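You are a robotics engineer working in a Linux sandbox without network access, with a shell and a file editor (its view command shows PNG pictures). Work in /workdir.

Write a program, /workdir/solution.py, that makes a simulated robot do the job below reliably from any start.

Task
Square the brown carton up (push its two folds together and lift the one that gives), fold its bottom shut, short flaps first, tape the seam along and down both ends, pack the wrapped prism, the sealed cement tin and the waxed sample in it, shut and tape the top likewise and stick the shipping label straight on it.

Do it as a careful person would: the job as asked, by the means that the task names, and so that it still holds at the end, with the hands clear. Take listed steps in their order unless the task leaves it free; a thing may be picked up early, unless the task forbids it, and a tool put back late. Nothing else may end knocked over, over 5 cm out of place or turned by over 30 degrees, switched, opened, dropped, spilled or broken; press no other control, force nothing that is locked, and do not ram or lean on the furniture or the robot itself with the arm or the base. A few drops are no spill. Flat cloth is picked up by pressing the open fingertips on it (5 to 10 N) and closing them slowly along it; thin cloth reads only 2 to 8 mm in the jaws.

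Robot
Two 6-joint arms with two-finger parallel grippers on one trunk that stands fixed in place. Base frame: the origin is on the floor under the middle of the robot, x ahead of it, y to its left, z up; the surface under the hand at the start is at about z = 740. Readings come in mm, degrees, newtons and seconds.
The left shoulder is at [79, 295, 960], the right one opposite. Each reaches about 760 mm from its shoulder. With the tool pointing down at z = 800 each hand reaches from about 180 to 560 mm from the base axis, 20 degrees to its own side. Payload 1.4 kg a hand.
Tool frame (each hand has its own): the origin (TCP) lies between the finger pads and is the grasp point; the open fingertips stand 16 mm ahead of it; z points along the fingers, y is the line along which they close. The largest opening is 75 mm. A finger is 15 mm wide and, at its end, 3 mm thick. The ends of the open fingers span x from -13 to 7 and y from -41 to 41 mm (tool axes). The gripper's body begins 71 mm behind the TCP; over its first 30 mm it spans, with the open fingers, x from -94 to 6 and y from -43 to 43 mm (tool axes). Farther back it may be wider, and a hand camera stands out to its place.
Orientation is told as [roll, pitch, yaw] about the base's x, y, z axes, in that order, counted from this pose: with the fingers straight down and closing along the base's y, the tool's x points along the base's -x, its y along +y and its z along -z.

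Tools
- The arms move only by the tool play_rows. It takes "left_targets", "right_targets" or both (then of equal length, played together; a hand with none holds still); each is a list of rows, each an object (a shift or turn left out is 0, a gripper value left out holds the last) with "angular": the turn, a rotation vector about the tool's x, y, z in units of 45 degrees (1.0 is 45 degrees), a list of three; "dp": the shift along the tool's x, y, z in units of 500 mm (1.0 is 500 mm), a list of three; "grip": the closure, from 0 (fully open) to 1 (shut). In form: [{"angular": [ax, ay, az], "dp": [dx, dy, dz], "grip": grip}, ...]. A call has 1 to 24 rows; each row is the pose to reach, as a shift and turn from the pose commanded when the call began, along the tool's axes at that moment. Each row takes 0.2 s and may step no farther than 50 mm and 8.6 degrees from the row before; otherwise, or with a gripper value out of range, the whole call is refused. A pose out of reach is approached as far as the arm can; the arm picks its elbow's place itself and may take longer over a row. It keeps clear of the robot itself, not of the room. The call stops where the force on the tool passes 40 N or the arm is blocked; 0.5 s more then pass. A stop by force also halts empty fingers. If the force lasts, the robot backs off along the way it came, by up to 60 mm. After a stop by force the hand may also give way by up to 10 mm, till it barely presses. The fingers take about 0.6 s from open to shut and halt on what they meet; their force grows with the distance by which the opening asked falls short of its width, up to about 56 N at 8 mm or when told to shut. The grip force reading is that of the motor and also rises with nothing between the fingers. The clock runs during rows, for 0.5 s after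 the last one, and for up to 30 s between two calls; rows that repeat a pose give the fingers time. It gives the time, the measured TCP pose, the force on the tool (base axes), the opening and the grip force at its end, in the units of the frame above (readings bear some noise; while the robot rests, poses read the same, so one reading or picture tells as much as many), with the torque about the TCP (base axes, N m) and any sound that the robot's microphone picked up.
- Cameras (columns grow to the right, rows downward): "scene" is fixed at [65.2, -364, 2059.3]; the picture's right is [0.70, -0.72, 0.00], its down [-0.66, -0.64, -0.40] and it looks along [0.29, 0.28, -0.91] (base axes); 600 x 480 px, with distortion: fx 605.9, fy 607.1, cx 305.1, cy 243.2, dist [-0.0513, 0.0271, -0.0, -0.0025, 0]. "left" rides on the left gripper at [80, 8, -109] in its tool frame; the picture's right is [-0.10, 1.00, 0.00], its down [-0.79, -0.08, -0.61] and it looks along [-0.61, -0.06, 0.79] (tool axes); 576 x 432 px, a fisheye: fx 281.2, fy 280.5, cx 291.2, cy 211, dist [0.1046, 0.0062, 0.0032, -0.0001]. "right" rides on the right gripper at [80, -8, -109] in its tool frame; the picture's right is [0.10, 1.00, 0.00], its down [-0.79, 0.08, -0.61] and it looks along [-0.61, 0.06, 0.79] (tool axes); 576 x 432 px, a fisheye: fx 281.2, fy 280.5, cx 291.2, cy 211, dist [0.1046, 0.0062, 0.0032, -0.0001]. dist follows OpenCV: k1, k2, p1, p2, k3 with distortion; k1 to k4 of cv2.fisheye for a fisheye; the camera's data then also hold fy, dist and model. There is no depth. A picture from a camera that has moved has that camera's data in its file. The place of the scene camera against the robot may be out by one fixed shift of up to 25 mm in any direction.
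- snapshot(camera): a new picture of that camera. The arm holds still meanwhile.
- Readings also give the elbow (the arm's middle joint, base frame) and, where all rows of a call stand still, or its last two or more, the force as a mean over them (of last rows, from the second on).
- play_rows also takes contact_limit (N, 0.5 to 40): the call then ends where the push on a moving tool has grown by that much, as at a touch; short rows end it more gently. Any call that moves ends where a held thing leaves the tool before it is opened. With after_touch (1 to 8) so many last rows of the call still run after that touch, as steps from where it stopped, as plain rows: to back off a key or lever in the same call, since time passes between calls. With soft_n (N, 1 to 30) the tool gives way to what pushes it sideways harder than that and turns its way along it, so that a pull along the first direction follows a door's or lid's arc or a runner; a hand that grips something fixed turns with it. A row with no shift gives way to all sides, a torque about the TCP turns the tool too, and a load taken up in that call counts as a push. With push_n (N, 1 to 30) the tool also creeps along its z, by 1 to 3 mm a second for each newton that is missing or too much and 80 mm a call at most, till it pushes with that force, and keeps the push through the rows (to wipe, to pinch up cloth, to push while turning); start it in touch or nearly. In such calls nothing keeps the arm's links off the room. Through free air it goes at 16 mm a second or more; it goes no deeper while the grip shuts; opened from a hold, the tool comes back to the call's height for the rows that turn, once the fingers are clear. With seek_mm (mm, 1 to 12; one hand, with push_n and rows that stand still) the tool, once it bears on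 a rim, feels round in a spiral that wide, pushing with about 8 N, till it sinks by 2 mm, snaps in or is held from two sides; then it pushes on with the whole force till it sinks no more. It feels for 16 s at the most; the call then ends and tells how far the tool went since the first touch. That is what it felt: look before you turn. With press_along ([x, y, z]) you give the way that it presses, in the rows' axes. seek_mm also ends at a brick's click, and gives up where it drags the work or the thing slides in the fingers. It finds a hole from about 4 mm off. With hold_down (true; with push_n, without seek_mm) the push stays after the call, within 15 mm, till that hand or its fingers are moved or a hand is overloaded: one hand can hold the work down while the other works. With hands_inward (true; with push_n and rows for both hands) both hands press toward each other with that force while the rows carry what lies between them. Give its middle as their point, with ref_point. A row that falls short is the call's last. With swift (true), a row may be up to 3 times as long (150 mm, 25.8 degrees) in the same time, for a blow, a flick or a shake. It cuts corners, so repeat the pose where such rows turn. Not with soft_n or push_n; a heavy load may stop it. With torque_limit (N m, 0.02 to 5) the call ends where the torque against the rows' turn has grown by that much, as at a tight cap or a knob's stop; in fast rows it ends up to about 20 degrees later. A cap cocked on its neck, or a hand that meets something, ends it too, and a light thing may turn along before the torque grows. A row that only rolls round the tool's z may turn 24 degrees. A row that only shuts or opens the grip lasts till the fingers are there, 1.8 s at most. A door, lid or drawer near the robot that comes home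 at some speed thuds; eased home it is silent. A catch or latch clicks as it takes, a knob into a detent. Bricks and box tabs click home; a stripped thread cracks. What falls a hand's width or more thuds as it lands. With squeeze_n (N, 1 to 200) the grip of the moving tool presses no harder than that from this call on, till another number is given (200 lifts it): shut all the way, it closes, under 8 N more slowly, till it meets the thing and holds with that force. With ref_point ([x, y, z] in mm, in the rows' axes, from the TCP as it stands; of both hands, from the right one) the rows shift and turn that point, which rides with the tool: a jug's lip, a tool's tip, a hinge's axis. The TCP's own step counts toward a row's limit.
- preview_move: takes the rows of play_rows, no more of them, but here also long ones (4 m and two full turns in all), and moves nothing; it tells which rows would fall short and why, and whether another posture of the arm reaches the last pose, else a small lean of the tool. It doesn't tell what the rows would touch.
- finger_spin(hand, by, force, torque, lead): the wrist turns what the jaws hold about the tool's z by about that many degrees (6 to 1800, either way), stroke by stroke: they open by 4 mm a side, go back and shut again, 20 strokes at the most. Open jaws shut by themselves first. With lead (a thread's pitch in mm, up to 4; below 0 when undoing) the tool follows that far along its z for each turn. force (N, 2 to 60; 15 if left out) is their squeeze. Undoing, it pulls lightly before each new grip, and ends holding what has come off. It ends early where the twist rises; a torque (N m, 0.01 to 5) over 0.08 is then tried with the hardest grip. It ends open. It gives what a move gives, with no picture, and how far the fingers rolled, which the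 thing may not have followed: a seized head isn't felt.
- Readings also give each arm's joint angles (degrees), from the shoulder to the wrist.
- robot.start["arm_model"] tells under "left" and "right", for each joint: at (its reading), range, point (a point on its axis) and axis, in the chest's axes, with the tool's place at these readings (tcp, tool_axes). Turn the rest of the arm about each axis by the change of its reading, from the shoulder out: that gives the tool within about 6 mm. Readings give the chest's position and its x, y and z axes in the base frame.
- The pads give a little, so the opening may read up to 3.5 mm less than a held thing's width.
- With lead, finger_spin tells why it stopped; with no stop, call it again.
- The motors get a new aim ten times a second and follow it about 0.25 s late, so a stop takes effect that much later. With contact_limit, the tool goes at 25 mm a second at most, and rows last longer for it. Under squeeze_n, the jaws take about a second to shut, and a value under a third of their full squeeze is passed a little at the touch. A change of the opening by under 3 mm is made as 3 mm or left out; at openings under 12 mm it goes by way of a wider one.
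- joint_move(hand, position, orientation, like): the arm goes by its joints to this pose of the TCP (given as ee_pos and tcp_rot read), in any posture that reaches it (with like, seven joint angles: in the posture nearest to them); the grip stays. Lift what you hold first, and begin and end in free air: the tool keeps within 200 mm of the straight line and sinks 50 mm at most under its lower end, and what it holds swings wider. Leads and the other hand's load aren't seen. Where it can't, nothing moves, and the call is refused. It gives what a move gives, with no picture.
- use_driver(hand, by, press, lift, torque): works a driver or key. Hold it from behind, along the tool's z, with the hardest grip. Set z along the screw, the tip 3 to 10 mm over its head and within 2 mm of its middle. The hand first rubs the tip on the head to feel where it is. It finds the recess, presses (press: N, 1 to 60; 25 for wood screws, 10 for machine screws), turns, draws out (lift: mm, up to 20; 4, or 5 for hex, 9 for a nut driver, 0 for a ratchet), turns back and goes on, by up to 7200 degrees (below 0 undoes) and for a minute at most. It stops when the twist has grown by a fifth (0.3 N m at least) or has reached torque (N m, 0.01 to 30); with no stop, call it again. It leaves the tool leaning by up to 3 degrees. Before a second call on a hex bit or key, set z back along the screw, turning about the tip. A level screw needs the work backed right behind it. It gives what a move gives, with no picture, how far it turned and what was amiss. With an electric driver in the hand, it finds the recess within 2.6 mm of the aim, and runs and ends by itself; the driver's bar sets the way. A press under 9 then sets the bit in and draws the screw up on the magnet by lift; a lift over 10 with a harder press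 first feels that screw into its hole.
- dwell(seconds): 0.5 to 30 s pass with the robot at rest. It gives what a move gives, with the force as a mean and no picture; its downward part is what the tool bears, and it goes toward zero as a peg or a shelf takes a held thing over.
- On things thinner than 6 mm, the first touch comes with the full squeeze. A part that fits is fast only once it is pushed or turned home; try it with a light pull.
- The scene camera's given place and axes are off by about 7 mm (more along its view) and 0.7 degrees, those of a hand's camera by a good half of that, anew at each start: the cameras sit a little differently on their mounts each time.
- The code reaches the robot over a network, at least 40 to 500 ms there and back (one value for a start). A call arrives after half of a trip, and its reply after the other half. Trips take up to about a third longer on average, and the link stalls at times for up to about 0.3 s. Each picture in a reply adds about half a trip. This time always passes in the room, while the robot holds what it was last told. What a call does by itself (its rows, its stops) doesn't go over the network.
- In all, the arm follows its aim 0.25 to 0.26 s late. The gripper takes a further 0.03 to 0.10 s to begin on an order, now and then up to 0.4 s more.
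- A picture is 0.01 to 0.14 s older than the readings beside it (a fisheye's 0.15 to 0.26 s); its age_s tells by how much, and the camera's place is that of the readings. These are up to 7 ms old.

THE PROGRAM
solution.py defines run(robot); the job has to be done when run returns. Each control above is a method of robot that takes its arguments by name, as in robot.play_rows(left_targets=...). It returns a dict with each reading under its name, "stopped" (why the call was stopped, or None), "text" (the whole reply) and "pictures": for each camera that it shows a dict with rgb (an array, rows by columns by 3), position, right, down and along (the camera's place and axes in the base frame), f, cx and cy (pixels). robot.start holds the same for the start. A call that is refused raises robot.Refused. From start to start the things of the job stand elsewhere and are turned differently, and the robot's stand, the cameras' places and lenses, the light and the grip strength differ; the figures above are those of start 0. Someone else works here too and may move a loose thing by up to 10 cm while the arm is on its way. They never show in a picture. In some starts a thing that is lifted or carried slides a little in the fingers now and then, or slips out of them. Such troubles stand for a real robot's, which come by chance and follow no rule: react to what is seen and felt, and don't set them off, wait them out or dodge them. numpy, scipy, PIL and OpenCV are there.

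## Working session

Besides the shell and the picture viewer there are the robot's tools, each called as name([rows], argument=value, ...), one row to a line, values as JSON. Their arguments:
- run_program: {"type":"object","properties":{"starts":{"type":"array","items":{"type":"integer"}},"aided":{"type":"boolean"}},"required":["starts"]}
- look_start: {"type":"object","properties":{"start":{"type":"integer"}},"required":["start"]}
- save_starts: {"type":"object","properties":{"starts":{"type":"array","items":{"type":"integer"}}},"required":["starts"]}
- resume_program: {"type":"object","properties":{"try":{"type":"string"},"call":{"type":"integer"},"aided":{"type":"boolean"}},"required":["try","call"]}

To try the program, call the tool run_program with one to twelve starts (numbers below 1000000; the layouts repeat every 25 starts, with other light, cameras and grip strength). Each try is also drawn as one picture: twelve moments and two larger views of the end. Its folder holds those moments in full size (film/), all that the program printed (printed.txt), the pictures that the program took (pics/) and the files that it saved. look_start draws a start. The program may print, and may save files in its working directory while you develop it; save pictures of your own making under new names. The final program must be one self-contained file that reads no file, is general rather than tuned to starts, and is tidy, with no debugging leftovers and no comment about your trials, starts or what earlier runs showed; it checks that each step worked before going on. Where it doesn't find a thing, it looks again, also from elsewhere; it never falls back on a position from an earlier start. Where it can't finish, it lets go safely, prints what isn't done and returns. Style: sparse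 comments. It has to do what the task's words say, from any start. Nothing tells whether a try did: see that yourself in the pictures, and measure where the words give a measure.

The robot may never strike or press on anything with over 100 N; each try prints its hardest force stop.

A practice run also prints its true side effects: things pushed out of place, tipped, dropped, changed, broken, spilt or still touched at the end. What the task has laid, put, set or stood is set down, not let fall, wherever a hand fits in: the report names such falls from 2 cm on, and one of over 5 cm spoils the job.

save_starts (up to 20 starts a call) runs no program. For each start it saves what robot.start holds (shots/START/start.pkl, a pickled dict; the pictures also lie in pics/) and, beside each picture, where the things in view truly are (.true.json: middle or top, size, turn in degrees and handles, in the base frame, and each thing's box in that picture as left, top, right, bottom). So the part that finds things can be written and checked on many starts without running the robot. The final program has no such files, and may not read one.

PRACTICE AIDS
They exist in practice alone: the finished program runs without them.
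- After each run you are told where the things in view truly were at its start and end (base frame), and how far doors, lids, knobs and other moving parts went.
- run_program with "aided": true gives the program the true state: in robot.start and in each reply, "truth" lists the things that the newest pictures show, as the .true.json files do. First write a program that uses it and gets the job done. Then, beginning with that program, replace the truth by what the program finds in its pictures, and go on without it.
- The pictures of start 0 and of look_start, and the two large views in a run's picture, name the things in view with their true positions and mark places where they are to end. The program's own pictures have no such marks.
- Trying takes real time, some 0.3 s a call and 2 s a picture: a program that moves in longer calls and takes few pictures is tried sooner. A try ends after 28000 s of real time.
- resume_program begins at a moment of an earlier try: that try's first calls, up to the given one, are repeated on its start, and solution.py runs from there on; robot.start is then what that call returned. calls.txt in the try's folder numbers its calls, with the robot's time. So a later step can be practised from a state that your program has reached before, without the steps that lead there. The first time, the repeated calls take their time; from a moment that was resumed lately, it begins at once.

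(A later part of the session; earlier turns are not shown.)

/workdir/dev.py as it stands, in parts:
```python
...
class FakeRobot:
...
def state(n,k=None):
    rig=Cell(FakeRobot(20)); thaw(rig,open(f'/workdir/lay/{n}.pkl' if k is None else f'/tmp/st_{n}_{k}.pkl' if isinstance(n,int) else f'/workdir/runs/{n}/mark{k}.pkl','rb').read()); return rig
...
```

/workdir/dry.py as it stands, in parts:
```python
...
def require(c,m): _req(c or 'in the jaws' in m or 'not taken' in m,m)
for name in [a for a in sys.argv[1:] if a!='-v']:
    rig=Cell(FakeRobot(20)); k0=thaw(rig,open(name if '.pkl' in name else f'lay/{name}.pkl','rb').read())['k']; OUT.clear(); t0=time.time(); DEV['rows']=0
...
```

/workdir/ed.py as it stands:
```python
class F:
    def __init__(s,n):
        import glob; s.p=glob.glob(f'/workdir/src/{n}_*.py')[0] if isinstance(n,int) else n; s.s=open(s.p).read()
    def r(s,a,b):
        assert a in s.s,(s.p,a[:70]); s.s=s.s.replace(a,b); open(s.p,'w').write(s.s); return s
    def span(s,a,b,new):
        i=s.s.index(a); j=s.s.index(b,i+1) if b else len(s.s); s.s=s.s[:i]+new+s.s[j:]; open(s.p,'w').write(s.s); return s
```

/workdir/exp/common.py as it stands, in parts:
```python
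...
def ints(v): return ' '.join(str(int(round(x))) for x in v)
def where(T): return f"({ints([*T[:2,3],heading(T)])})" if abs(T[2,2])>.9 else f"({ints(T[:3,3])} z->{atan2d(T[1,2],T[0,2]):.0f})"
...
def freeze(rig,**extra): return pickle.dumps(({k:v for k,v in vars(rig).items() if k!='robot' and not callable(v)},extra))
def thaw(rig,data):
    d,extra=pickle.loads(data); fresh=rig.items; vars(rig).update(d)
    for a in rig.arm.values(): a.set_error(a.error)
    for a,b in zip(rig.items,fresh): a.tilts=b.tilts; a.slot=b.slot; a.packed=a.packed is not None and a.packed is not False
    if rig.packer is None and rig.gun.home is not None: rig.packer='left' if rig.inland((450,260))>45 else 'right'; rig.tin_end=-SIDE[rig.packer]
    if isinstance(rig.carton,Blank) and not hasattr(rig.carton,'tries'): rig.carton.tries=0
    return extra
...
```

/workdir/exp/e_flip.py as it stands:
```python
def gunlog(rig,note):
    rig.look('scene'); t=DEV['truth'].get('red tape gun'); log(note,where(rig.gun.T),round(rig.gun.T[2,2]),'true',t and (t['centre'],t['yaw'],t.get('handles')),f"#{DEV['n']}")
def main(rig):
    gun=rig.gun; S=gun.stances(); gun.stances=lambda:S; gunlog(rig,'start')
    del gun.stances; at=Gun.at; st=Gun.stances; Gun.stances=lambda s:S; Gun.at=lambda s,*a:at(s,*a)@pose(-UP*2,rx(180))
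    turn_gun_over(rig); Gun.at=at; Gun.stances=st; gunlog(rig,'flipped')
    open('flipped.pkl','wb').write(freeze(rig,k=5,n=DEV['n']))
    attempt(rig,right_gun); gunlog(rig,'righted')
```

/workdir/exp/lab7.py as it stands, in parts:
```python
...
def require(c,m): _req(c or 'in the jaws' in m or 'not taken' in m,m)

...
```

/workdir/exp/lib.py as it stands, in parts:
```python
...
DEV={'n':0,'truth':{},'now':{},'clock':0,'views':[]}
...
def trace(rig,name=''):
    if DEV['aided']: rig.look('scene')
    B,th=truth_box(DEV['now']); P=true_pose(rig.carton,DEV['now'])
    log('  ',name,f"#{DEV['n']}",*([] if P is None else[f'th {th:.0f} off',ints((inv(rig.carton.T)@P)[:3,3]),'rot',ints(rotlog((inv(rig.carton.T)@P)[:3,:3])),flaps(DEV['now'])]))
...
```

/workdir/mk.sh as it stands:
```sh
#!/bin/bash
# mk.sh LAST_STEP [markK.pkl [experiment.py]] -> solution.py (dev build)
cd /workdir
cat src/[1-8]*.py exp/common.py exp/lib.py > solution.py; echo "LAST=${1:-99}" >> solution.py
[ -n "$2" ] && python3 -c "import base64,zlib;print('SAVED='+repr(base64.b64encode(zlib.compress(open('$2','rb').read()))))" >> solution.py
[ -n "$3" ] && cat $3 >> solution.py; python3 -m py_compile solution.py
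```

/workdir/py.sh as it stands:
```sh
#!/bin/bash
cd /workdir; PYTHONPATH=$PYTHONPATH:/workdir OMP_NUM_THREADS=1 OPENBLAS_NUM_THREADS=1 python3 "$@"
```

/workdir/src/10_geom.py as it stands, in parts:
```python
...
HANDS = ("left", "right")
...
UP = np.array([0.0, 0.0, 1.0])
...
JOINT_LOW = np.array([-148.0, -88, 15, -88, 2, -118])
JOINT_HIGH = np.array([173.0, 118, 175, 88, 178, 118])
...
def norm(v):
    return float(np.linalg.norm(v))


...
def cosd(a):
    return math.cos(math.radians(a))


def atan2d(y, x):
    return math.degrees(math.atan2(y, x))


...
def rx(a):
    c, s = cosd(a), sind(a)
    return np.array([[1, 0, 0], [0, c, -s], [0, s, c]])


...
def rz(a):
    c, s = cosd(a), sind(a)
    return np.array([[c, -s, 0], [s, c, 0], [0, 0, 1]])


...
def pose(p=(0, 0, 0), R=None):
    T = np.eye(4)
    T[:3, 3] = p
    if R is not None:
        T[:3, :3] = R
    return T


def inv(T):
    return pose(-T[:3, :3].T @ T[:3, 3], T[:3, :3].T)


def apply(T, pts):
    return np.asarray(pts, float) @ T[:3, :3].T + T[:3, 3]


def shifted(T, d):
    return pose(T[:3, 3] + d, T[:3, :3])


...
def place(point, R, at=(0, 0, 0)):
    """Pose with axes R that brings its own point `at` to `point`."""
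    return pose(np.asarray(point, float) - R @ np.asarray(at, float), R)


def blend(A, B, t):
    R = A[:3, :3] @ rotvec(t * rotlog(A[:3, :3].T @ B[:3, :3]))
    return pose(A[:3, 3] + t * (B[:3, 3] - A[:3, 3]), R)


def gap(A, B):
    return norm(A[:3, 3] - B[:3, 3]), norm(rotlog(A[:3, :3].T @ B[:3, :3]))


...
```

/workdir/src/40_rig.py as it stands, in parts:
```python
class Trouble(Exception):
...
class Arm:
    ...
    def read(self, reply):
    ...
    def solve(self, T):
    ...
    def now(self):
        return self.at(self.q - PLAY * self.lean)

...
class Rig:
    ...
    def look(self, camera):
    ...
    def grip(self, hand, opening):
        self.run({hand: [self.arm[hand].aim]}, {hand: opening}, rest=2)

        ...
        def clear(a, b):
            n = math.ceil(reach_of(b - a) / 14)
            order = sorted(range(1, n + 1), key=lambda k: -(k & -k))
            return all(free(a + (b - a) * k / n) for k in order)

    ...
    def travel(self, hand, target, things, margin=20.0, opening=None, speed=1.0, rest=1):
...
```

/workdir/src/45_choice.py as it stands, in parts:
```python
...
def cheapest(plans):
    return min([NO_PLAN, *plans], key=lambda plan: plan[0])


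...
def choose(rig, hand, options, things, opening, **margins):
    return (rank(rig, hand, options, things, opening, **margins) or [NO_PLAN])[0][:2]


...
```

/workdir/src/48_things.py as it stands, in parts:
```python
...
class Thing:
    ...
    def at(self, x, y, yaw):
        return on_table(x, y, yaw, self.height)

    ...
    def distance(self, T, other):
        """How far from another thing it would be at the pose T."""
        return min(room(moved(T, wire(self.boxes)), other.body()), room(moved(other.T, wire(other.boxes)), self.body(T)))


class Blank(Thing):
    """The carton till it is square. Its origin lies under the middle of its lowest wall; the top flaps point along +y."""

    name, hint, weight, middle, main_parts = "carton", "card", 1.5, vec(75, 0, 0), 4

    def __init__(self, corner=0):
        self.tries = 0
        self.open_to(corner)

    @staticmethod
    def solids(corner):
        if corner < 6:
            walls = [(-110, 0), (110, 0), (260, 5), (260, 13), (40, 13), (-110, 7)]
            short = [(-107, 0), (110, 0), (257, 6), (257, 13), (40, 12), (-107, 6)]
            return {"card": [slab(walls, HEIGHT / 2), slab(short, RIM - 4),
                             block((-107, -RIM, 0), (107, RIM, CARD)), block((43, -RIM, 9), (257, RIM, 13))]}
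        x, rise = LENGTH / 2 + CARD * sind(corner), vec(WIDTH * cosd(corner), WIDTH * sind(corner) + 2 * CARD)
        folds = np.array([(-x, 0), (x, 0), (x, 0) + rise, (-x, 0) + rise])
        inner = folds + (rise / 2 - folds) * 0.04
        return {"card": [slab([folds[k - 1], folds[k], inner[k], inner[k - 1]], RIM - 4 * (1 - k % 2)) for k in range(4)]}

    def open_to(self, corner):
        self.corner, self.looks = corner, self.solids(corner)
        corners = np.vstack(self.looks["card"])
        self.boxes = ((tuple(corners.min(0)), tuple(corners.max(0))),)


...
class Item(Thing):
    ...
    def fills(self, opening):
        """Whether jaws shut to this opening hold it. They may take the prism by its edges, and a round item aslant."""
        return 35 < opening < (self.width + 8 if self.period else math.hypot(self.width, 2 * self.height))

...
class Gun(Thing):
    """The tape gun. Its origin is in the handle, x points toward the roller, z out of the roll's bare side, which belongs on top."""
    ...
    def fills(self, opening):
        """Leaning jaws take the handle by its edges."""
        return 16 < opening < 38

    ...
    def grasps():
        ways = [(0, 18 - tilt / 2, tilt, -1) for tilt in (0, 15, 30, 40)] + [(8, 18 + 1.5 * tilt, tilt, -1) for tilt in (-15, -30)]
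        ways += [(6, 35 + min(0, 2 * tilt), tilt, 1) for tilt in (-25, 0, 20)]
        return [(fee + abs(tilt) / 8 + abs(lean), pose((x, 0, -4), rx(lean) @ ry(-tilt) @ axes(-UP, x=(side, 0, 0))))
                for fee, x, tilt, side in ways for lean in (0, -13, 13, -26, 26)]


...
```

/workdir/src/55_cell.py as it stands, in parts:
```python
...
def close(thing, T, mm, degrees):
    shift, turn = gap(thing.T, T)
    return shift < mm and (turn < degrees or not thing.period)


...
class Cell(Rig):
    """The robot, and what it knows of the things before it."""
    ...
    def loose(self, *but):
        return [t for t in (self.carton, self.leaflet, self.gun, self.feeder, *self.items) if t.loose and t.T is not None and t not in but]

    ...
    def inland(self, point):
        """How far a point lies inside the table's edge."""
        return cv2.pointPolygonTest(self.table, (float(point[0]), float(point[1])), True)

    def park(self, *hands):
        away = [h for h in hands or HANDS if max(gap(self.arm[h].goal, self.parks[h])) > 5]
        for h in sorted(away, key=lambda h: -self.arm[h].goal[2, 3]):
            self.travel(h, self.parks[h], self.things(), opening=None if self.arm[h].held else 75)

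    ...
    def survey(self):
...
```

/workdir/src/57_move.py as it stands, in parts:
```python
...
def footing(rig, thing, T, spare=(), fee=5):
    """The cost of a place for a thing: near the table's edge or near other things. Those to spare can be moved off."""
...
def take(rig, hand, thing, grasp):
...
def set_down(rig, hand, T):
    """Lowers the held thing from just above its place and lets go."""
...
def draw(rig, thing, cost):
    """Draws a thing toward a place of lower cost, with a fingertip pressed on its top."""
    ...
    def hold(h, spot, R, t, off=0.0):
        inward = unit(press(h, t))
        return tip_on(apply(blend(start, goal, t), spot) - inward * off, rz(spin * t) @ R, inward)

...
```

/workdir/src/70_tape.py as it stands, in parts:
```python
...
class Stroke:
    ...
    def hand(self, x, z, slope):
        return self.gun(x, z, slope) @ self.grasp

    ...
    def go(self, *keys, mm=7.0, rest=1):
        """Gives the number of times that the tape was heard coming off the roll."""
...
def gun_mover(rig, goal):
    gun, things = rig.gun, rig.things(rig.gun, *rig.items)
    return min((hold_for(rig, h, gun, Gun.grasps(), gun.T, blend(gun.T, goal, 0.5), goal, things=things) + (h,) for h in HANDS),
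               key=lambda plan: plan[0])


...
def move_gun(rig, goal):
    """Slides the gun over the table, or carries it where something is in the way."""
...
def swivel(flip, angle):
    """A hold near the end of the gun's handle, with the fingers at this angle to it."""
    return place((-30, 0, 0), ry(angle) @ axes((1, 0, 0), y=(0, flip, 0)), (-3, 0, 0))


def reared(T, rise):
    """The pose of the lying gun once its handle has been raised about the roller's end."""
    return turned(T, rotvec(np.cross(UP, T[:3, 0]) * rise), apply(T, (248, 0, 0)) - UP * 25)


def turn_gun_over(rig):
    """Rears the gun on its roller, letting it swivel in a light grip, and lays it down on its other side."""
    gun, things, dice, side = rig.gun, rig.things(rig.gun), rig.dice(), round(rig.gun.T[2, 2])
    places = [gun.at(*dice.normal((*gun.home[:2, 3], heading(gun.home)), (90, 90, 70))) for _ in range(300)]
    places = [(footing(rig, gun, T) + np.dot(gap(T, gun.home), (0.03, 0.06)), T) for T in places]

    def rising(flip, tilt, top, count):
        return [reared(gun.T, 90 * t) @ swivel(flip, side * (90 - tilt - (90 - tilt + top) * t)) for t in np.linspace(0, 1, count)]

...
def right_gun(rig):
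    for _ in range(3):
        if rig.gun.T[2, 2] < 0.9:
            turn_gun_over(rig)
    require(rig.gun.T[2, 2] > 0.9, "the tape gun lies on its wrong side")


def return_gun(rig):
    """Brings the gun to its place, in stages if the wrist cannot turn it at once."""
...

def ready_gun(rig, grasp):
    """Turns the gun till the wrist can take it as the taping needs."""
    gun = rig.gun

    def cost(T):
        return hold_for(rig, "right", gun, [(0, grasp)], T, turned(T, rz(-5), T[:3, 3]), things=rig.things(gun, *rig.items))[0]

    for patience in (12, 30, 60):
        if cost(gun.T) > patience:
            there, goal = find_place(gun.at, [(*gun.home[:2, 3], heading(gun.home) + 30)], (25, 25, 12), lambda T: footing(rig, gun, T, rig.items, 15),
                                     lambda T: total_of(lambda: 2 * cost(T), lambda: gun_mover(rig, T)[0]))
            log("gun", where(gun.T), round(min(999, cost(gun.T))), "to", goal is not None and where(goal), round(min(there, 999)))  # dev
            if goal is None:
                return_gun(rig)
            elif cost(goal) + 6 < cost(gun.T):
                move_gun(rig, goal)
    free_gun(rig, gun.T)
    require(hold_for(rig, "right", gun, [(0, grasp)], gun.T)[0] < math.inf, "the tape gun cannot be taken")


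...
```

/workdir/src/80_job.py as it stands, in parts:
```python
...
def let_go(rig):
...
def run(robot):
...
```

```bash
cd /workdir && sed -i 's/ gun.stances=lambda:S;//; s/del gun.stances; //' exp/e_flip.py && python3 - <<'EOF'
s=open('dry.py').read()
head=s[:s.index("for name in [a for a")]
open('exp/flipdry.py','w').write(head+'''
Cell.survey=lambda s:s.park()
_l=log
def log(*a):
    if a[0]=='turn over': OUT.append(' '.join(map(str,a[1:5]+a[7:])))
    else: _l(*a)
r=np.random.default_rng(int(sys.argv[1]))
for run in('151_start146','151_start142','141_start120','136_start105','138_start113','136_start108')*2:
    rig=Cell(FakeRobot(20)); thaw(rig,open(f'runs/{run}/mark{r.choice([5,12])}.pkl','rb').read()); OUT.clear(); t0=time.time(); g=rig.gun
    for h,a in rig.arm.items(): a.q=a.aim=a.command=a.solve(rig.parks[h])[0]
    while 1:
        m=apply(g.home,g.middle)+np.r_[r.normal((-40,70),55),-2]; T=place(m,rz(r.uniform(-180,180))@rx(180),g.middle)
        if all(g.distance(T,o)>0 for o in rig.loose(g)) and rig.inland(m)>40: break
    g.T=T; w=where(T)
    for again in range(3):
        try:
            let_go(rig); right_gun(rig); return_gun(rig); OUT.append('ok'); break
        except Trouble as e: OUT.append(f'[{e}]'); rig.setbacks+=1
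    print(run[-3:],w,*OUT,round(time.time()-t0),flush=True)
''')
EOF
(timeout 500 ./py.sh exp/flipdry.py 1 >/tmp/f1 2>&1 & timeout 500 ./py.sh exp/flipdry.py 2 >/tmp/f2 2>&1; wait); cut -c1-170 /tmp/f1 /tmp/f2
```

```text
146 (611 -495 162) D D D [the tape gun lies on its wrong side] D D D [the tape gun lies on its wrong side] D D D [the tape gun lies on its wrong side] 22
142 (474 -288 -17) D D D [the tape gun lies on its wrong side] D D D [the tape gun lies on its wrong side] D D D [the tape gun lies on its wrong side] 7
120 (684 -284 -86) D D D [the tape gun lies on its wrong side] D D D [the tape gun lies on its wrong side] D D D [the tape gun lies on its wrong side] 14
105 (326 -585 -5) D D D [the tape gun lies on its wrong side] D D D [the tape gun lies on its wrong side] D D D [the tape gun lies on its wrong side] 24
113 (296 -429 15) right -1 20 30 (454 -481 63) 7 [the tape gun has slipped out of the fingers] right -1 20 30 (456 -473 62) 8 [the tape gun has slipped out of the fingers
108 (559 -569 169) D D D [the tape gun lies on its wrong side] D D D [the tape gun lies on its wrong side] D D D [the tape gun lies on its wrong side] 14
146 (582 -639 100) D D D [the tape gun lies on its wrong side] D D D [the tape gun lies on its wrong side] D D D [the tape gun lies on its wrong side] 24
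142 (817 -259 -166) D D D [the tape gun lies on its wrong side] D D D [the tape gun lies on its wrong side] D D D [the tape gun lies on its wrong side] 8
120 (519 -428 51) D D D [the tape gun lies on its wrong side] D D D [the tape gun lies on its wrong side] D D D [the tape gun lies on its wrong side] 15
Traceback (most recent call last):
  File "/workdir/exp/flipdry.py", line 49, in <module>
    rig=Cell(FakeRobot(20)); thaw(rig,open(f'runs/{run}/mark{r.choice([5,12])}.pkl','rb').read()); OUT.clear(); t0=time.time(); g=rig.gun
                                      ~~~~^^^^^^^^^^^^^^^^^^^^^^^^^^^^^^^^^^^^^^^^^^^^^^^
FileNotFoundError: [Errno 2] No such file or directory: 'runs/136_start105/mark12.pkl'
146 (537 -435 -147) D D D [the tape gun lies on its wrong side] D D D [the tape gun lies on its wrong side] D D D [the tape gun lies on its wrong side] 14
142 (556 -381 57) D D D [the tape gun lies on its wrong side] D D D [the tape gun lies on its wrong side] D D D [the tape gun lies on its wrong side] 14
120 (608 -468 61) D D D [the tape gun lies on its wrong side] D D D [the tape gun lies on its wrong side] D D D [the tape gun lies on its wrong side] 25
Traceback (most recent call last):
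  File "/workdir/exp/flipdry.py", line 49, in <module>
    rig=Cell(FakeRobot(20)); thaw(rig,open(f'runs/{run}/mark{r.choice([5,12])}.pkl','rb').read()); OUT.clear(); t0=time.time(); g=rig.gun
                                      ~~~~^^^^^^^^^^^^^^^^^^^^^^^^^^^^^^^^^^^^^^^^^^^^^^^
FileNotFoundError: [Errno 2] No such file or directory: 'runs/136_start105/mark12.pkl'
```

```bash
cd /workdir && cat > /tmp/h.py <<'EOF'
exec(open('/workdir/dev.py').read())
print(JOINT_LOW,JOINT_HIGH)
rig=state('151_start146',5); g=rig.gun; m=apply(g.home,g.middle); print(m, atan2d(m[1]+295,m[0]-79))
def path(T,flip,tilt,th,rise,follow):
    s=round(T[2,2])
    return [shifted(reared(T,rise*t),-T[:3,0]*(1-follow)*278*(1-cosd(rise*t)))@swivel(flip,s*(90-tilt)*(1-t)+th*t) for t in np.linspace(0,1,4)]
for dm in((0,0,0),(-100,40,0)):
  for name,Rx,th,rise in(('up',180,0,50),('up',180,-20,35),('up',180,-45,5),('down',0,0,52),('down',0,-20,52),('down',0,-45,52)):
    out=[]
    for flip in(1,-1):
        row=''
        for hd in range(-180,180,15):
            T=place(m+dm,rz(hd)@rx(Rx),g.middle)
            c=choose(rig,'right',[(0,path(T,flip,tilt,th,rise,f),1) for tilt in(0,20,35) for f in(0,1)],[],48,least=4)[0]
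            row+='.' if c==math.inf else str(min(9,int(c/4)))
        out.append(row)
    print(dm,name.ljust(4),str(th).rjust(3),*out)
EOF
./py.sh /tmp/h.py
```

```text
[-148.  -88.   15.  -88.    2. -118.] [173. 118. 175.  88. 178. 118.]
[ 501.1 -532.2  769. ] -29.33645925202884
(0, 0, 0) up     0 ......00.....100........ ......300000000.........
(0, 0, 0) up   -20 ......00.....100........ ......0000000000........
(0, 0, 0) up   -45 ......00.....000........ ......0000000000........
(0, 0, 0) down   0 ......000000000......... ......00.....00.........
(0, 0, 0) down -20 ......000000000......... ......00.....10.........
(0, 0, 0) down -45 ......600000003......... ........................
(-100, 40, 0) up     0 .....0002....000........ .....00000000000........
(-100, 40, 0) up   -20 .....0002....000........ .....000000000003.......
(-100, 40, 0) up   -45 .....0000....0000....... .....00000..0000........
(-100, 40, 0) down   0 .....00000200000........ .....000.....000........
(-100, 40, 0) down -20 .....10000200000........ .....000.....000........
(-100, 40, 0) down -45 ......910020017......... ........................
```

```bash
cd /workdir && cat > /tmp/e.py <<'EOF'
from ed import F
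p='src/70_tape.py'; s=open(p).read()
a=s.index('def turn_gun_over'); b=s.index('def ready_gun')
s=s[:a]+'''def turning_over(rig):
    """Raises the gun's handle, letting it swivel in a light grip, rolls the gun over, and lays it down roller first."""
    gun, things, dice, side = rig.gun, rig.things(rig.gun), rig.dice(), round(rig.gun.T[2, 2])
    places = [gun.at(*dice.normal((*gun.home[:2, 3], 15), (70, 70, 35))) for _ in range(200)]
    places = [(footing(rig, gun, T) + np.dot(gap(T, gun.home), (0.03, 0.06)), T) for T in places]

    def rising(flip, tilt, count):
        return [reared(gun.T, 35 * t) @ swivel(flip, side * np.interp(t, (0, 1), (90 - tilt, 20))) for t in np.linspace(0, 1, count)]

    def sinking(flip, tilt, T, count):
        return [reared(T, rise) @ swivel(flip, side * np.interp(rise, (0, 50, 66), (tilt - 90, 20, 36))) for rise in np.linspace(66, 0, count)]

    def plan(hand, flip):
        up = choose(rig, hand, [(0, rising(flip, tilt, 3), tilt) for tilt in (35, 20, 0)], things, 48, least=4)
        options = [(cost, sinking(flip, tilt, T, 5), (tilt, T)) for cost, T in places if cost + up[0] < math.inf for tilt in (35, 15)]
        down = choose(rig, hand, options, things, 48)
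        return up[0] + down[0], (hand, flip, up[1], down[1])

    def move():
        hand, flip, tilt, (last_tilt, goal) = way
        log("turn over", hand, flip, tilt, last_tilt, where(gun.T), "to", where(goal), round(cost))  # dev
        arm, up, down = rig.arm[hand], rising(flip, tilt, 16), sinking(flip, last_tilt, goal, 30)
        take(rig, hand, gun, inv(gun.T) @ up[0])
        arm.hold(gun)
        rig.grip(hand, arm.opening - 1.8)
        rig.run({hand: up}, push={hand: UP * gun.weight / 2})
        trace(rig, f"reared {arm.opening} {DEV.get('last', {}).get(hand + '_finger_force')}")  # dev
        rig.grip(hand, 0)
        require(gun.fills(arm.opening), "the tape gun has slipped out of the fingers")
        arm.hold(gun, swivel(flip, side * 20))
        rig.go(hand, shifted(up[-1], UP * 50), mm=10)
        rig.travel(hand, down[0], things, margin=35, speed=0.6)
        trace(rig, "rolled")  # dev
        arm.hold(gun)
        rig.run({hand: down}, push={hand: [UP * force for force in np.linspace(gun.weight, -2, len(down))]})
        trace(rig, "sunk")  # dev
        arm.hold(gun, inv(goal) @ down[-1])
        set_down(rig, hand, goal)
        rig.survey()

    cost, way = cheapest(itertools.starmap(plan, itertools.product(HANDS, (1, -1))))
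    return way and move


def gun_stage(rig, goal):
    """The last pose, if any, on the way to the goal to which the wrist can turn the gun at once."""
    gun = rig.gun
    stages = (blend(gun.T @ pose(gun.middle), goal @ pose(gun.middle), t) @ pose(-gun.middle) for t in (1, 0.75, 0.5, 0.3))
    return next((T for T in stages if gun_mover(rig, T)[0] < 70 and all(gun.distance(T, t) > 0 for t in rig.loose(gun, *rig.items))), None)


def advance_gun(rig, goal):
    stage = gun_stage(rig, goal)
    if stage is None:
        draw(rig, rig.gun, lambda T: gap(T, goal)[0] / 5)
    else:
        move_gun(rig, stage)


def right_gun(rig):
    """If the gun has fallen on its other side, brings it to where it can be turned over, and does so."""
    gun = rig.gun
    for nearer in (0, 0, 0, 20, 40, 60, 80):
        if gun.T[2, 2] > 0:
            return
        move = turning_over(rig)
        if move:
            move()
        else:
            advance_gun(rig, place(apply(gun.home, gun.middle) - (nearer, 0, 2), rx(180), gun.middle))
    raise Trouble("the tape gun lies on its wrong side")


def return_gun(rig):
    """Brings the gun to its place, in stages if need be."""
    gun = rig.gun
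    right_gun(rig)
    for _ in range(7):
        mm, deg = (38, 22) if gun_stage(rig, gun.home) is None else (22, 15)
        if norm(apply(gun.T, gun.middle) - apply(gun.home, gun.middle)) < mm and close(gun, gun.home, mm + 13, deg):
            return
        advance_gun(rig, gun.home)
    raise Trouble("the tape gun is not back in its place")


'''+s[b:]
s=s.replace('Gun.grasps()','gun.grasps()')
open(p,'w').write(s)
F(48).r('''    @staticmethod
    def grasps():
        ways = [(0, 18''','''    def grasps(self):
        top = pose(R=rx(180 * (self.T[2, 2] < 0)))
        ways = [(0, 18''')
F(48).r('abs(lean), pose((x, 0, -4), rx(lean)','abs(lean), top @ pose((x, 0, -4), rx(lean)')
EOF
PYTHONPATH=. python3 /tmp/e.py; grep -n "^def cheapest" -A3 src/*.py; grep -n "^NO_PLAN" src/*.py
sed -i "s/'136_start105'/'134_start54'/; s/^Cell.survey=/Gun.fills=lambda s,o:True\nCell.survey=/" exp/flipdry.py
(timeout 550 ./py.sh exp/flipdry.py 1 >/tmp/f1 2>&1 & timeout 550 ./py.sh exp/flipdry.py 2 >/tmp/f2 2>&1; wait); cut -c1-110 /tmp/f1 /tmp/f2
```

```text
src/45_choice.py:6:def cheapest(plans):
src/45_choice.py-7-    return min([NO_PLAN, *plans], key=lambda plan: plan[0])
src/45_choice.py-8-
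src/45_choice.py-9-
src/45_choice.py:3:NO_PLAN = (math.inf, None)
146 (611 -495 162) D right 1 35 35 (409 -582 10) 1 ok 5
142 (474 -288 -17) right -1 0 15 (447 -506 59) 35 ok 1
120 (684 -284 -86) D right -1 35 15 (547 -448 -93) 59 !go/move-18 ok 3
t54 (431 -555 -5) right -1 35 35 (351 -620 40) 6 ok 2
113 (296 -429 15) right -1 35 35 (452 -466 62) 4 ok 1
108 (559 -569 169) right -1 35 35 (407 -643 34) 3 ok 3
146 (582 -639 100) right -1 35 15 (369 -557 41) 3 ok 4
142 (817 -259 -166) D D D D D D D [the tape gun lies on its wrong side] D D D D D D D [the tape gun lies on it
120 (519 -428 51) right 1 35 35 (513 -411 3) 4 ok 1
t54 (484 -488 -86) right 1 0 35 (433 -617 -6) 2 ok 1
113 (600 -469 109) right -1 35 35 (452 -466 62) 4 ok 3
108 (503 -596 128) right 1 35 35 (417 -622 5) 1 ok 3
146 (537 -435 -147) D right -1 35 15 (411 -577 42) 2 ok 4
142 (556 -381 57) right 1 35 35 (500 -455 29) 3 ok 1
120 (608 -468 61) right -1 35 15 (547 -448 -93) 59 !go/move-18 ok 3
t54 (678 -609 168) D D right -1 35 35 (351 -620 40) 6 ok 6
113 (570 -347 -142) right -1 35 35 (448 -547 49) 6 ok 3
108 (455 -635 65) right -1 35 35 (407 -643 34) 3 ok 2
146 (357 -444 6) right -1 35 15 (369 -557 41) 3 ok 2
142 (641 -257 -118) D right -1 35 15 (447 -506 59) 6 ok 2
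120 (728 -470 120) D right -1 35 15 (547 -448 -93) 59 !go/move-18 ok 6
t54 (371 -627 -4) right -1 35 35 (351 -620 40) 6 ok 2
113 (404 -274 2) right -1 35 35 (448 -547 49) 6 ok 1
108 (346 -694 68) right -1 35 35 (407 -643 34) 3 ok 2
```

```bash
cd /workdir && cat > /tmp/e.py <<'EOF'
from ed import F
F(70).r('''dice.normal((*gun.home[:2, 3], 15), (70, 70, 35))) for _ in range(200)]''','''dice.normal((*gun.home[:2, 3], 10), (90, 90, 40))) for _ in range(600)]''')
F(70).r('''[(0, rising(flip, tilt, 3), tilt) for tilt in (35, 20, 0)]''','''[(0, rising(flip, tilt, 3), tilt) for tilt in (35, 20, 0)]''')
F(70).r('''        return [reared(gun.T, 35 * t) @ swivel(flip, side * np.interp(t, (0, 1), (90 - tilt, 20))) for t in np.linspace(0, 1, count)]
''','''        poses = [reared(gun.T, 35 * t) @ swivel(flip, side * np.interp(t, (0, 1), (90 - tilt, 20))) for t in np.linspace(0, 1, count)]
        return poses + [shifted(poses[-1], UP * 50)]
''')
F(70).r('''rig.run({hand: up}, push''','''rig.run({hand: up[:-1]}, push''')
F(70).r('''rig.go(hand, shifted(up[-1], UP * 50), mm=10)''','''rig.go(hand, up[-1], mm=10)''')
F(70).r('''    stage = gun_stage(rig, goal)
    if stage is None:
        draw(rig, rig.gun, lambda T: gap(T, goal)[0] / 5)''','''    gun, stage = rig.gun, gun_stage(rig, goal)
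    if stage is None:
        draw(rig, gun, lambda T: norm(apply(T, gun.middle) - apply(goal, gun.middle)) / 5)''')
EOF
PYTHONPATH=. python3 /tmp/e.py; sed -i 's/turn_gun_over(rig);/turning_over(rig)();/' exp/e_flip.py
(timeout 550 ./py.sh exp/flipdry.py 1 >/tmp/f1 2>&1 & timeout 550 ./py.sh exp/flipdry.py 3 >/tmp/f2 2>&1; wait); cat /tmp/f1 /tmp/f2 | grep -c ' ok '; grep -h '^120\|\[\|!' /tmp/f1 /tmp/f2 | cut -c1-110; ./mk.sh 5 runs/151_start146/mark5.pkl exp/e_flip.py
```

```text
20
146 (611 -495 162) D D D D D right 1 35 35 (401 -567 20) 1 [the tape gun lies on its wrong side] ok 31
120 (684 -284 -86) D D D D D right -1 35 15 (475 -522 52) 9 [the tape gun lies on its wrong side] ok 19
142 (817 -259 -166) D D D D D D D [the tape gun lies on its wrong side] D D D D D D D [the tape gun lies on it
120 (519 -428 51) right 1 35 35 (526 -401 8) 3 ok 3
142 (673 -292 -139) D D D D D D D [the tape gun lies on its wrong side] D D D D D D D [the tape gun lies on it
120 (568 -419 31) right -1 35 15 (475 -522 52) 29 ok 4
113 (728 -335 -179) D D D D D D D [the tape gun lies on its wrong side] right -1 35 35 (447 -485 57) 4 ok 42
120 (767 -224 -149) D D D D D D D [the tape gun lies on its wrong side] D D D D D D D [the tape gun lies on it
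t54 (624 -722 129) D D D D D D D [the tape gun lies on its wrong side] D D D D D D D [the tape gun lies on its
```

resume_program(try="151_start146", call=326, aided=true)

```text
start 146: the program ran to its end; ended at 797 s after 56 calls; force stops 0; side effects: none; picture: runs/154_start146/film.png
truly, at the start (base frame, mm): brown carton middle [467.0, -141.0, 742.0], turned -103.0 degrees; wrapped prism middle [320.0, 113.0, 760.0], turned 85.0 degrees; brown carton inside top [424.0, -132.0, 818.0], turned -103.0 degrees; sealed cement tin middle [401.0, 42.0, 760.0], turned -87.0 degrees; waxed sample middle [513.0, 201.0, 760.0], turned 108.0 degrees; shipping label middle [539.0, 83.0, 815.0], turned -87.0 degrees; brown carton front bottom flap middle [380.0, -122.0, 742.0], turned to 0.0 degrees (shut 90.0, open 0.0); brown carton left bottom flap middle [392.0, -88.0, 748.0], turned to 0.0 degrees (shut 90.0, open 0.0); brown carton back bottom flap middle [347.0, -268.0, 751.0], turned to 0.0 degrees (shut 90.0, open 0.0); brown carton left wall middle [475.0, -107.0, 748.0], turned to 2.0 degrees (shut 90.0, open 0.0); brown carton back wall middle [434.0, -288.0, 751.0], turned to 178.0 degrees (shut 90.0, open 0.0); label feeder middle [565.0, 84.0, 777.0], turned -87.0 degrees; brown carton left top flap middle [558.0, -126.0, 748.0], turned to 0.0 degrees (shut 90.0, open 0.0); brown carton front top flap middle [554.0, -161.0, 742.0], turned to 0.0 degrees (shut 90.0, open 0.0); brown carton back top flap middle [521.0, -307.0, 751.0], turned to 0.0 degrees (shut 90.0, open 0.0)
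truly, at the end (base frame, mm): brown carton middle [426.0, -191.0, 866.0], turned -30.0 degrees; wrapped prism middle [350.0, 331.0, 760.0], turned 75.0 degrees; brown carton inside top [463.0, -125.0, 911.0], turned -30.0 degrees; sealed cement tin middle [433.0, 274.0, 760.0], turned -83.0 degrees; waxed sample middle [513.0, 201.0, 760.0], turned 108.0 degrees; shipping label middle [539.0, 83.0, 815.0], turned -87.0 degrees; red tape gun middle [496.0, -525.0, 769.0], turned 19.0 degrees; brown carton front bottom flap middle [439.0, -168.0, 944.0], turned to 44.8 degrees (shut 90.0, open 0.0)
truly, parts that move: brown carton front bottom flap turns from 90 (shut) to 0 (open) degrees: 0 at the start, 0 to 44.8 on the way, 44.8 at the end; brown carton left bottom flap turns from 90 (shut) to 0 (open) degrees: 0 at the start, 0 to 87.5 on the way, 87.5 at the end; brown carton back bottom flap turns from 90 (shut) to 0 (open) degrees: 0 at the start, 0 to 40.8 on the way, 40.8 at the end; brown carton left wall turns from 90 (shut) to 0 (open) degrees: 2 at the start, 2 to 88.9 on the way, 88.9 at the end; brown carton back wall turns from 90 (shut) to 0 (open) degrees: 178 at the start, 91.1 to 178 on the way, 91.1 at the end; brown carton left top flap turns from 90 (shut) to 0 (open) degrees: 0 at the start, 0 to 0 on the way, 0 at the end; brown carton front top flap turns from 90 (shut) to 0 (open) degrees: 0 at the start, 0 to 0.7 on the way, 0.7 at the end; brown carton back top flap turns from 90 (shut) to 0 (open) degrees: 0 at the start, 0 to 0 on the way, 0 at the end
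```

```bash
cd /workdir && R=$(ls -d runs/* | sort -V | tail -1); echo $R; cut -c1-200 $R/log.txt | head -40
```

```text
runs/154_start146
start (391 -573 13) 1 true ([482.0, -536.0, 769.0], 13.0, [[394.0, -573.0, 769.0]]) #327
turn over right 1 35 35 (391 -573 13) to (392 -582 45) 11
    own 330 tape gun 0.72 (400 -575 12) err 6 -3 0 -1
   took tape gun 21.8
   reared 21.8 17.7 #337 th 89 off 1 2 0 rot 0 0 0 87 - 45 -/0 - 1 -
   rolled #342 th 89 off 1 2 0 rot 0 0 0 87 88 45 41/0 - 1 -
   sunk #345
    saw 353 tape gun 0.62 (380 -577 42) err 0 4 6 -2
   gun closer (385 -579 42) -1
flipped (385 -579 42) -1 true ([461.0, -527.0, 767.0], 44.0, [[383.0, -580.0, 761.0]]) #356
turn over right 1 35 35 (385 -579 42) to (401 -567 20) 1
    own 360 tape gun 0.59 (387 -578 43) err 4 -2 6 -1
   took tape gun 21.8
   reared 21.8 17.5 #366 th 90 off 0 2 0 rot 0 0 0 87 - 45 -/0 - 1 -
   rolled #371 th 90 off 1 2 0 rot 0 0 0 87 - 45 41/0 - 1 -
   sunk #374
righted (411 -571 19) 1 true ([496.0, -525.0, 769.0], 19.0, [[413.0, -572.0, 769.0]]) #382
```

```bash
cd /workdir && cat > /tmp/e.py <<'EOF'
from ed import F
F(70).r('''    gun, stage = rig.gun, gun_stage(rig, goal)
    if stage is None:
        draw(rig, gun, lambda T: norm(apply(T, gun.middle) - apply(goal, gun.middle)) / 5)''','''    stage = gun_stage(rig, goal)
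    if stage is None:
        draw(rig, rig.gun, lambda T: gap(T, goal)[0] / 5)''')
EOF
PYTHONPATH=. python3 /tmp/e.py
cat > exp/e_drop.py <<'EOF'
def gunlog(rig,note):
    rig.look('scene'); rig.look('right'); t=DEV['truth'].get('red tape gun'); log('@',note,where(rig.gun.T),round(rig.gun.T[2,2]),'true',t and (ints(t['centre']),t['yaw'],ints(t['handles'][0])),f"#{DEV['n']}")
_seam=run_seam; FR=[.45,.7,.95,.6]
def run_seam(rig,stroke,things,steady):
    if not FR: return _seam(rig,stroke,things,steady)
    f=FR.pop(0); run=Rig.run
    def cut(self,paths,*a,**k):
        Rig.run=run; p=paths['right']; p=p[:max(2,round(len(p)*f))]
        run(self,{'right':p},{'right':[0]*(len(p)-2)+[50]*2},rest=3); G=self.arm['right'].now@inv(self.arm['right'].grasp)
        log('@ drop',ints(apply(G,Gun.middle)),G[2,:3]); self.grip('right',0); raise Trouble('DROPPED')
    Rig.run=cut; rig.travel('right',stroke.hand(*stroke.step[:3]),things,speed=.7)
_right=right_gun
def right_gun(rig):
    open(f'drop{len(FR)}.pkl','wb').write(freeze(rig,k=5,n=DEV['n'])); log('@ at',DEV['n']); gunlog(rig,'lies'); _right(rig)
EOF
./mk.sh 5 runs/151_start146/mark5.pkl exp/e_drop.py
```

```text
(no output)
```

resume_program(try="151_start146", call=326, aided=true)

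```text
start 146: the program ran to its end; ended at 1114 s after 201 calls; force stops 0; side effects: none; picture: runs/155_start146/film.png
truly, at the start (base frame, mm): brown carton middle [467.0, -141.0, 742.0], turned -103.0 degrees; wrapped prism middle [320.0, 113.0, 760.0], turned 85.0 degrees; brown carton inside top [424.0, -132.0, 818.0], turned -103.0 degrees; sealed cement tin middle [401.0, 42.0, 760.0], turned -87.0 degrees; waxed sample middle [513.0, 201.0, 760.0], turned 108.0 degrees; shipping label middle [539.0, 83.0, 815.0], turned -87.0 degrees; brown carton front bottom flap middle [380.0, -122.0, 742.0], turned to 0.0 degrees (shut 90.0, open 0.0); brown carton left bottom flap middle [392.0, -88.0, 748.0], turned to 0.0 degrees (shut 90.0, open 0.0); brown carton back bottom flap middle [347.0, -268.0, 751.0], turned to 0.0 degrees (shut 90.0, open 0.0); brown carton left wall middle [475.0, -107.0, 748.0], turned to 2.0 degrees (shut 90.0, open 0.0); brown carton back wall middle [434.0, -288.0, 751.0], turned to 178.0 degrees (shut 90.0, open 0.0); label feeder middle [565.0, 84.0, 777.0], turned -87.0 degrees; brown carton left top flap middle [558.0, -126.0, 748.0], turned to 0.0 degrees (shut 90.0, open 0.0); brown carton front top flap middle [554.0, -161.0, 742.0], turned to 0.0 degrees (shut 90.0, open 0.0); brown carton back top flap middle [521.0, -307.0, 751.0], turned to 0.0 degrees (shut 90.0, open 0.0)
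truly, at the end (base frame, mm): brown carton middle [425.0, -192.0, 866.0], turned -30.0 degrees; wrapped prism middle [350.0, 331.0, 760.0], turned 75.0 degrees; sealed cement tin middle [433.0, 274.0, 760.0], turned -83.0 degrees; waxed sample middle [513.0, 201.0, 760.0], turned 108.0 degrees; shipping label middle [539.0, 83.0, 815.0], turned -87.0 degrees; brown carton front bottom flap middle [440.0, -166.0, 940.0], turned to 53.1 degrees (shut 90.0, open 0.0)
truly, parts that move: brown carton front bottom flap turns from 90 (shut) to 0 (open) degrees: 0 at the start, 0 to 90.3 on the way, 53.1 at the end; brown carton left bottom flap turns from 90 (shut) to 0 (open) degrees: 0 at the start, 0 to 90 on the way, 87.7 at the end; brown carton back bottom flap turns from 90 (shut) to 0 (open) degrees: 0 at the start, 0 to 90.3 on the way, 53.1 at the end; brown carton left wall turns from 90 (shut) to 0 (open) degrees: 2 at the start, 2 to 89.2 on the way, 89.2 at the end; brown carton back wall turns from 90 (shut) to 0 (open) degrees: 178 at the start, 90.8 to 178 on the way, 90.8 at the end; brown carton left top flap turns from 90 (shut) to 0 (open) degrees: 0 at the start, 0 to 1.1 on the way, 1.1 at the end; brown carton front top flap turns from 90 (shut) to 0 (open) degrees: 0 at the start, 0 to 1 on the way, 1 at the end; brown carton back top flap turns from 90 (shut) to 0 (open) degrees: 0 at the start, 0 to 0.8 on the way, 0.8 at the end
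setback: DROPPED
setback: the tape gun is not where it was
setback: the tape gun is not where it was
setback: the tape gun is not where it was
setback: the tape gun is not where it was
setback: the tape gun is not where it was
setback: the tape gun is not where it was
setback: the tape gun is not where it was
setback: the tape gun is not where it was
```

```bash
cd /workdir && R=$(ls -d runs/* | sort -V | tail -1); echo $R; grep "@\|TROUBLE\|FAILED\|^==\|turn over\|closer\|Error\|drawn\|!!" $R/log.txt | cut -c1-150 | head -50
```

```text
runs/155_start146
== 5 taping the bottom #326 t0 cpu0 th 90 - - - -/- - - -
@ at 326
@ lies (391 -573 13) 1 true ('482 -536 769', 13.0, '394 -573 769') #328
@ drop 497 -364 996 [-0.4 -0.8  0.5]
TROUBLE 364 DROPPED ['tape', 'run_seam', 'travel']
   gun closer (559 -394 58) 1
@ at 378
@ lies (559 -394 58) 1 true ('584 -325 789', 67.0, '547 -411 772') #380
TROUBLE 384 the tape gun is not where it was ['tape', 'ready_gun', 'move_gun', 'take', 'sight']
   gun closer (559 -401 -124) -1
@ at 399
@ lies (559 -401 -124) -1 true ('584 -325 789', 67.0, '547 -411 772') #401
TROUBLE 404 the tape gun is not where it was ['tape', 'right_gun', 'right_gun', 'advance_gun', 'move_gun', 'take', 'sight']
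   gun closer (568 -381 63) -1
@ at 416
@ lies (568 -381 63) -1 true ('584 -325 789', 67.0, '547 -411 772') #418
turn over right 1 35 35 (568 -381 63) to (396 -563 17) 38
TROUBLE 421 the tape gun is not where it was ['tape', 'right_gun', 'right_gun', 'move', 'take', 'sight']
   gun closer (551 -390 -153) 1
@ at 436
@ lies (551 -390 -153) 1 true ('584 -325 789', 67.0, '547 -411 772') #438
TROUBLE 441 the tape gun is not where it was ['tape', 'ready_gun', 'move_gun', 'take', 'sight']
   gun closer (554 -404 58) -1
@ at 457
@ lies (554 -404 58) -1 true ('584 -325 789', 67.0, '547 -411 772') #459
turn over right 1 35 35 (554 -404 58) to (411 -573 14) 9
TROUBLE 462 the tape gun is not where it was ['tape', 'right_gun', 'right_gun', 'move', 'take', 'sight']
   gun closer (548 -403 66) -1
@ at 478
@ lies (548 -403 66) -1 true ('584 -325 789', 67.0, '547 -411 772') #480
TROUBLE 484 the tape gun is not where it was ['tape', 'right_gun', 'right_gun', 'advance_gun', 'move_gun', 'take', 'sight']
   gun closer (544 -404 65) -1
@ at 500
@ lies (544 -404 65) -1 true ('584 -325 789', 67.0, '547 -411 772') #502
TROUBLE 506 the tape gun is not where it was ['tape', 'right_gun', 'right_gun', 'advance_gun', 'move_gun', 'take', 'sight']
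   gun closer (549 -390 -153) 1
@ at 518
@ lies (549 -390 -153) 1 true ('584 -325 789', 67.0, '547 -411 772') #520
TROUBLE 523 the tape gun is not where it was ['tape', 'ready_gun', 'move_gun', 'take', 'sight']
FAILED taping the bottom
```

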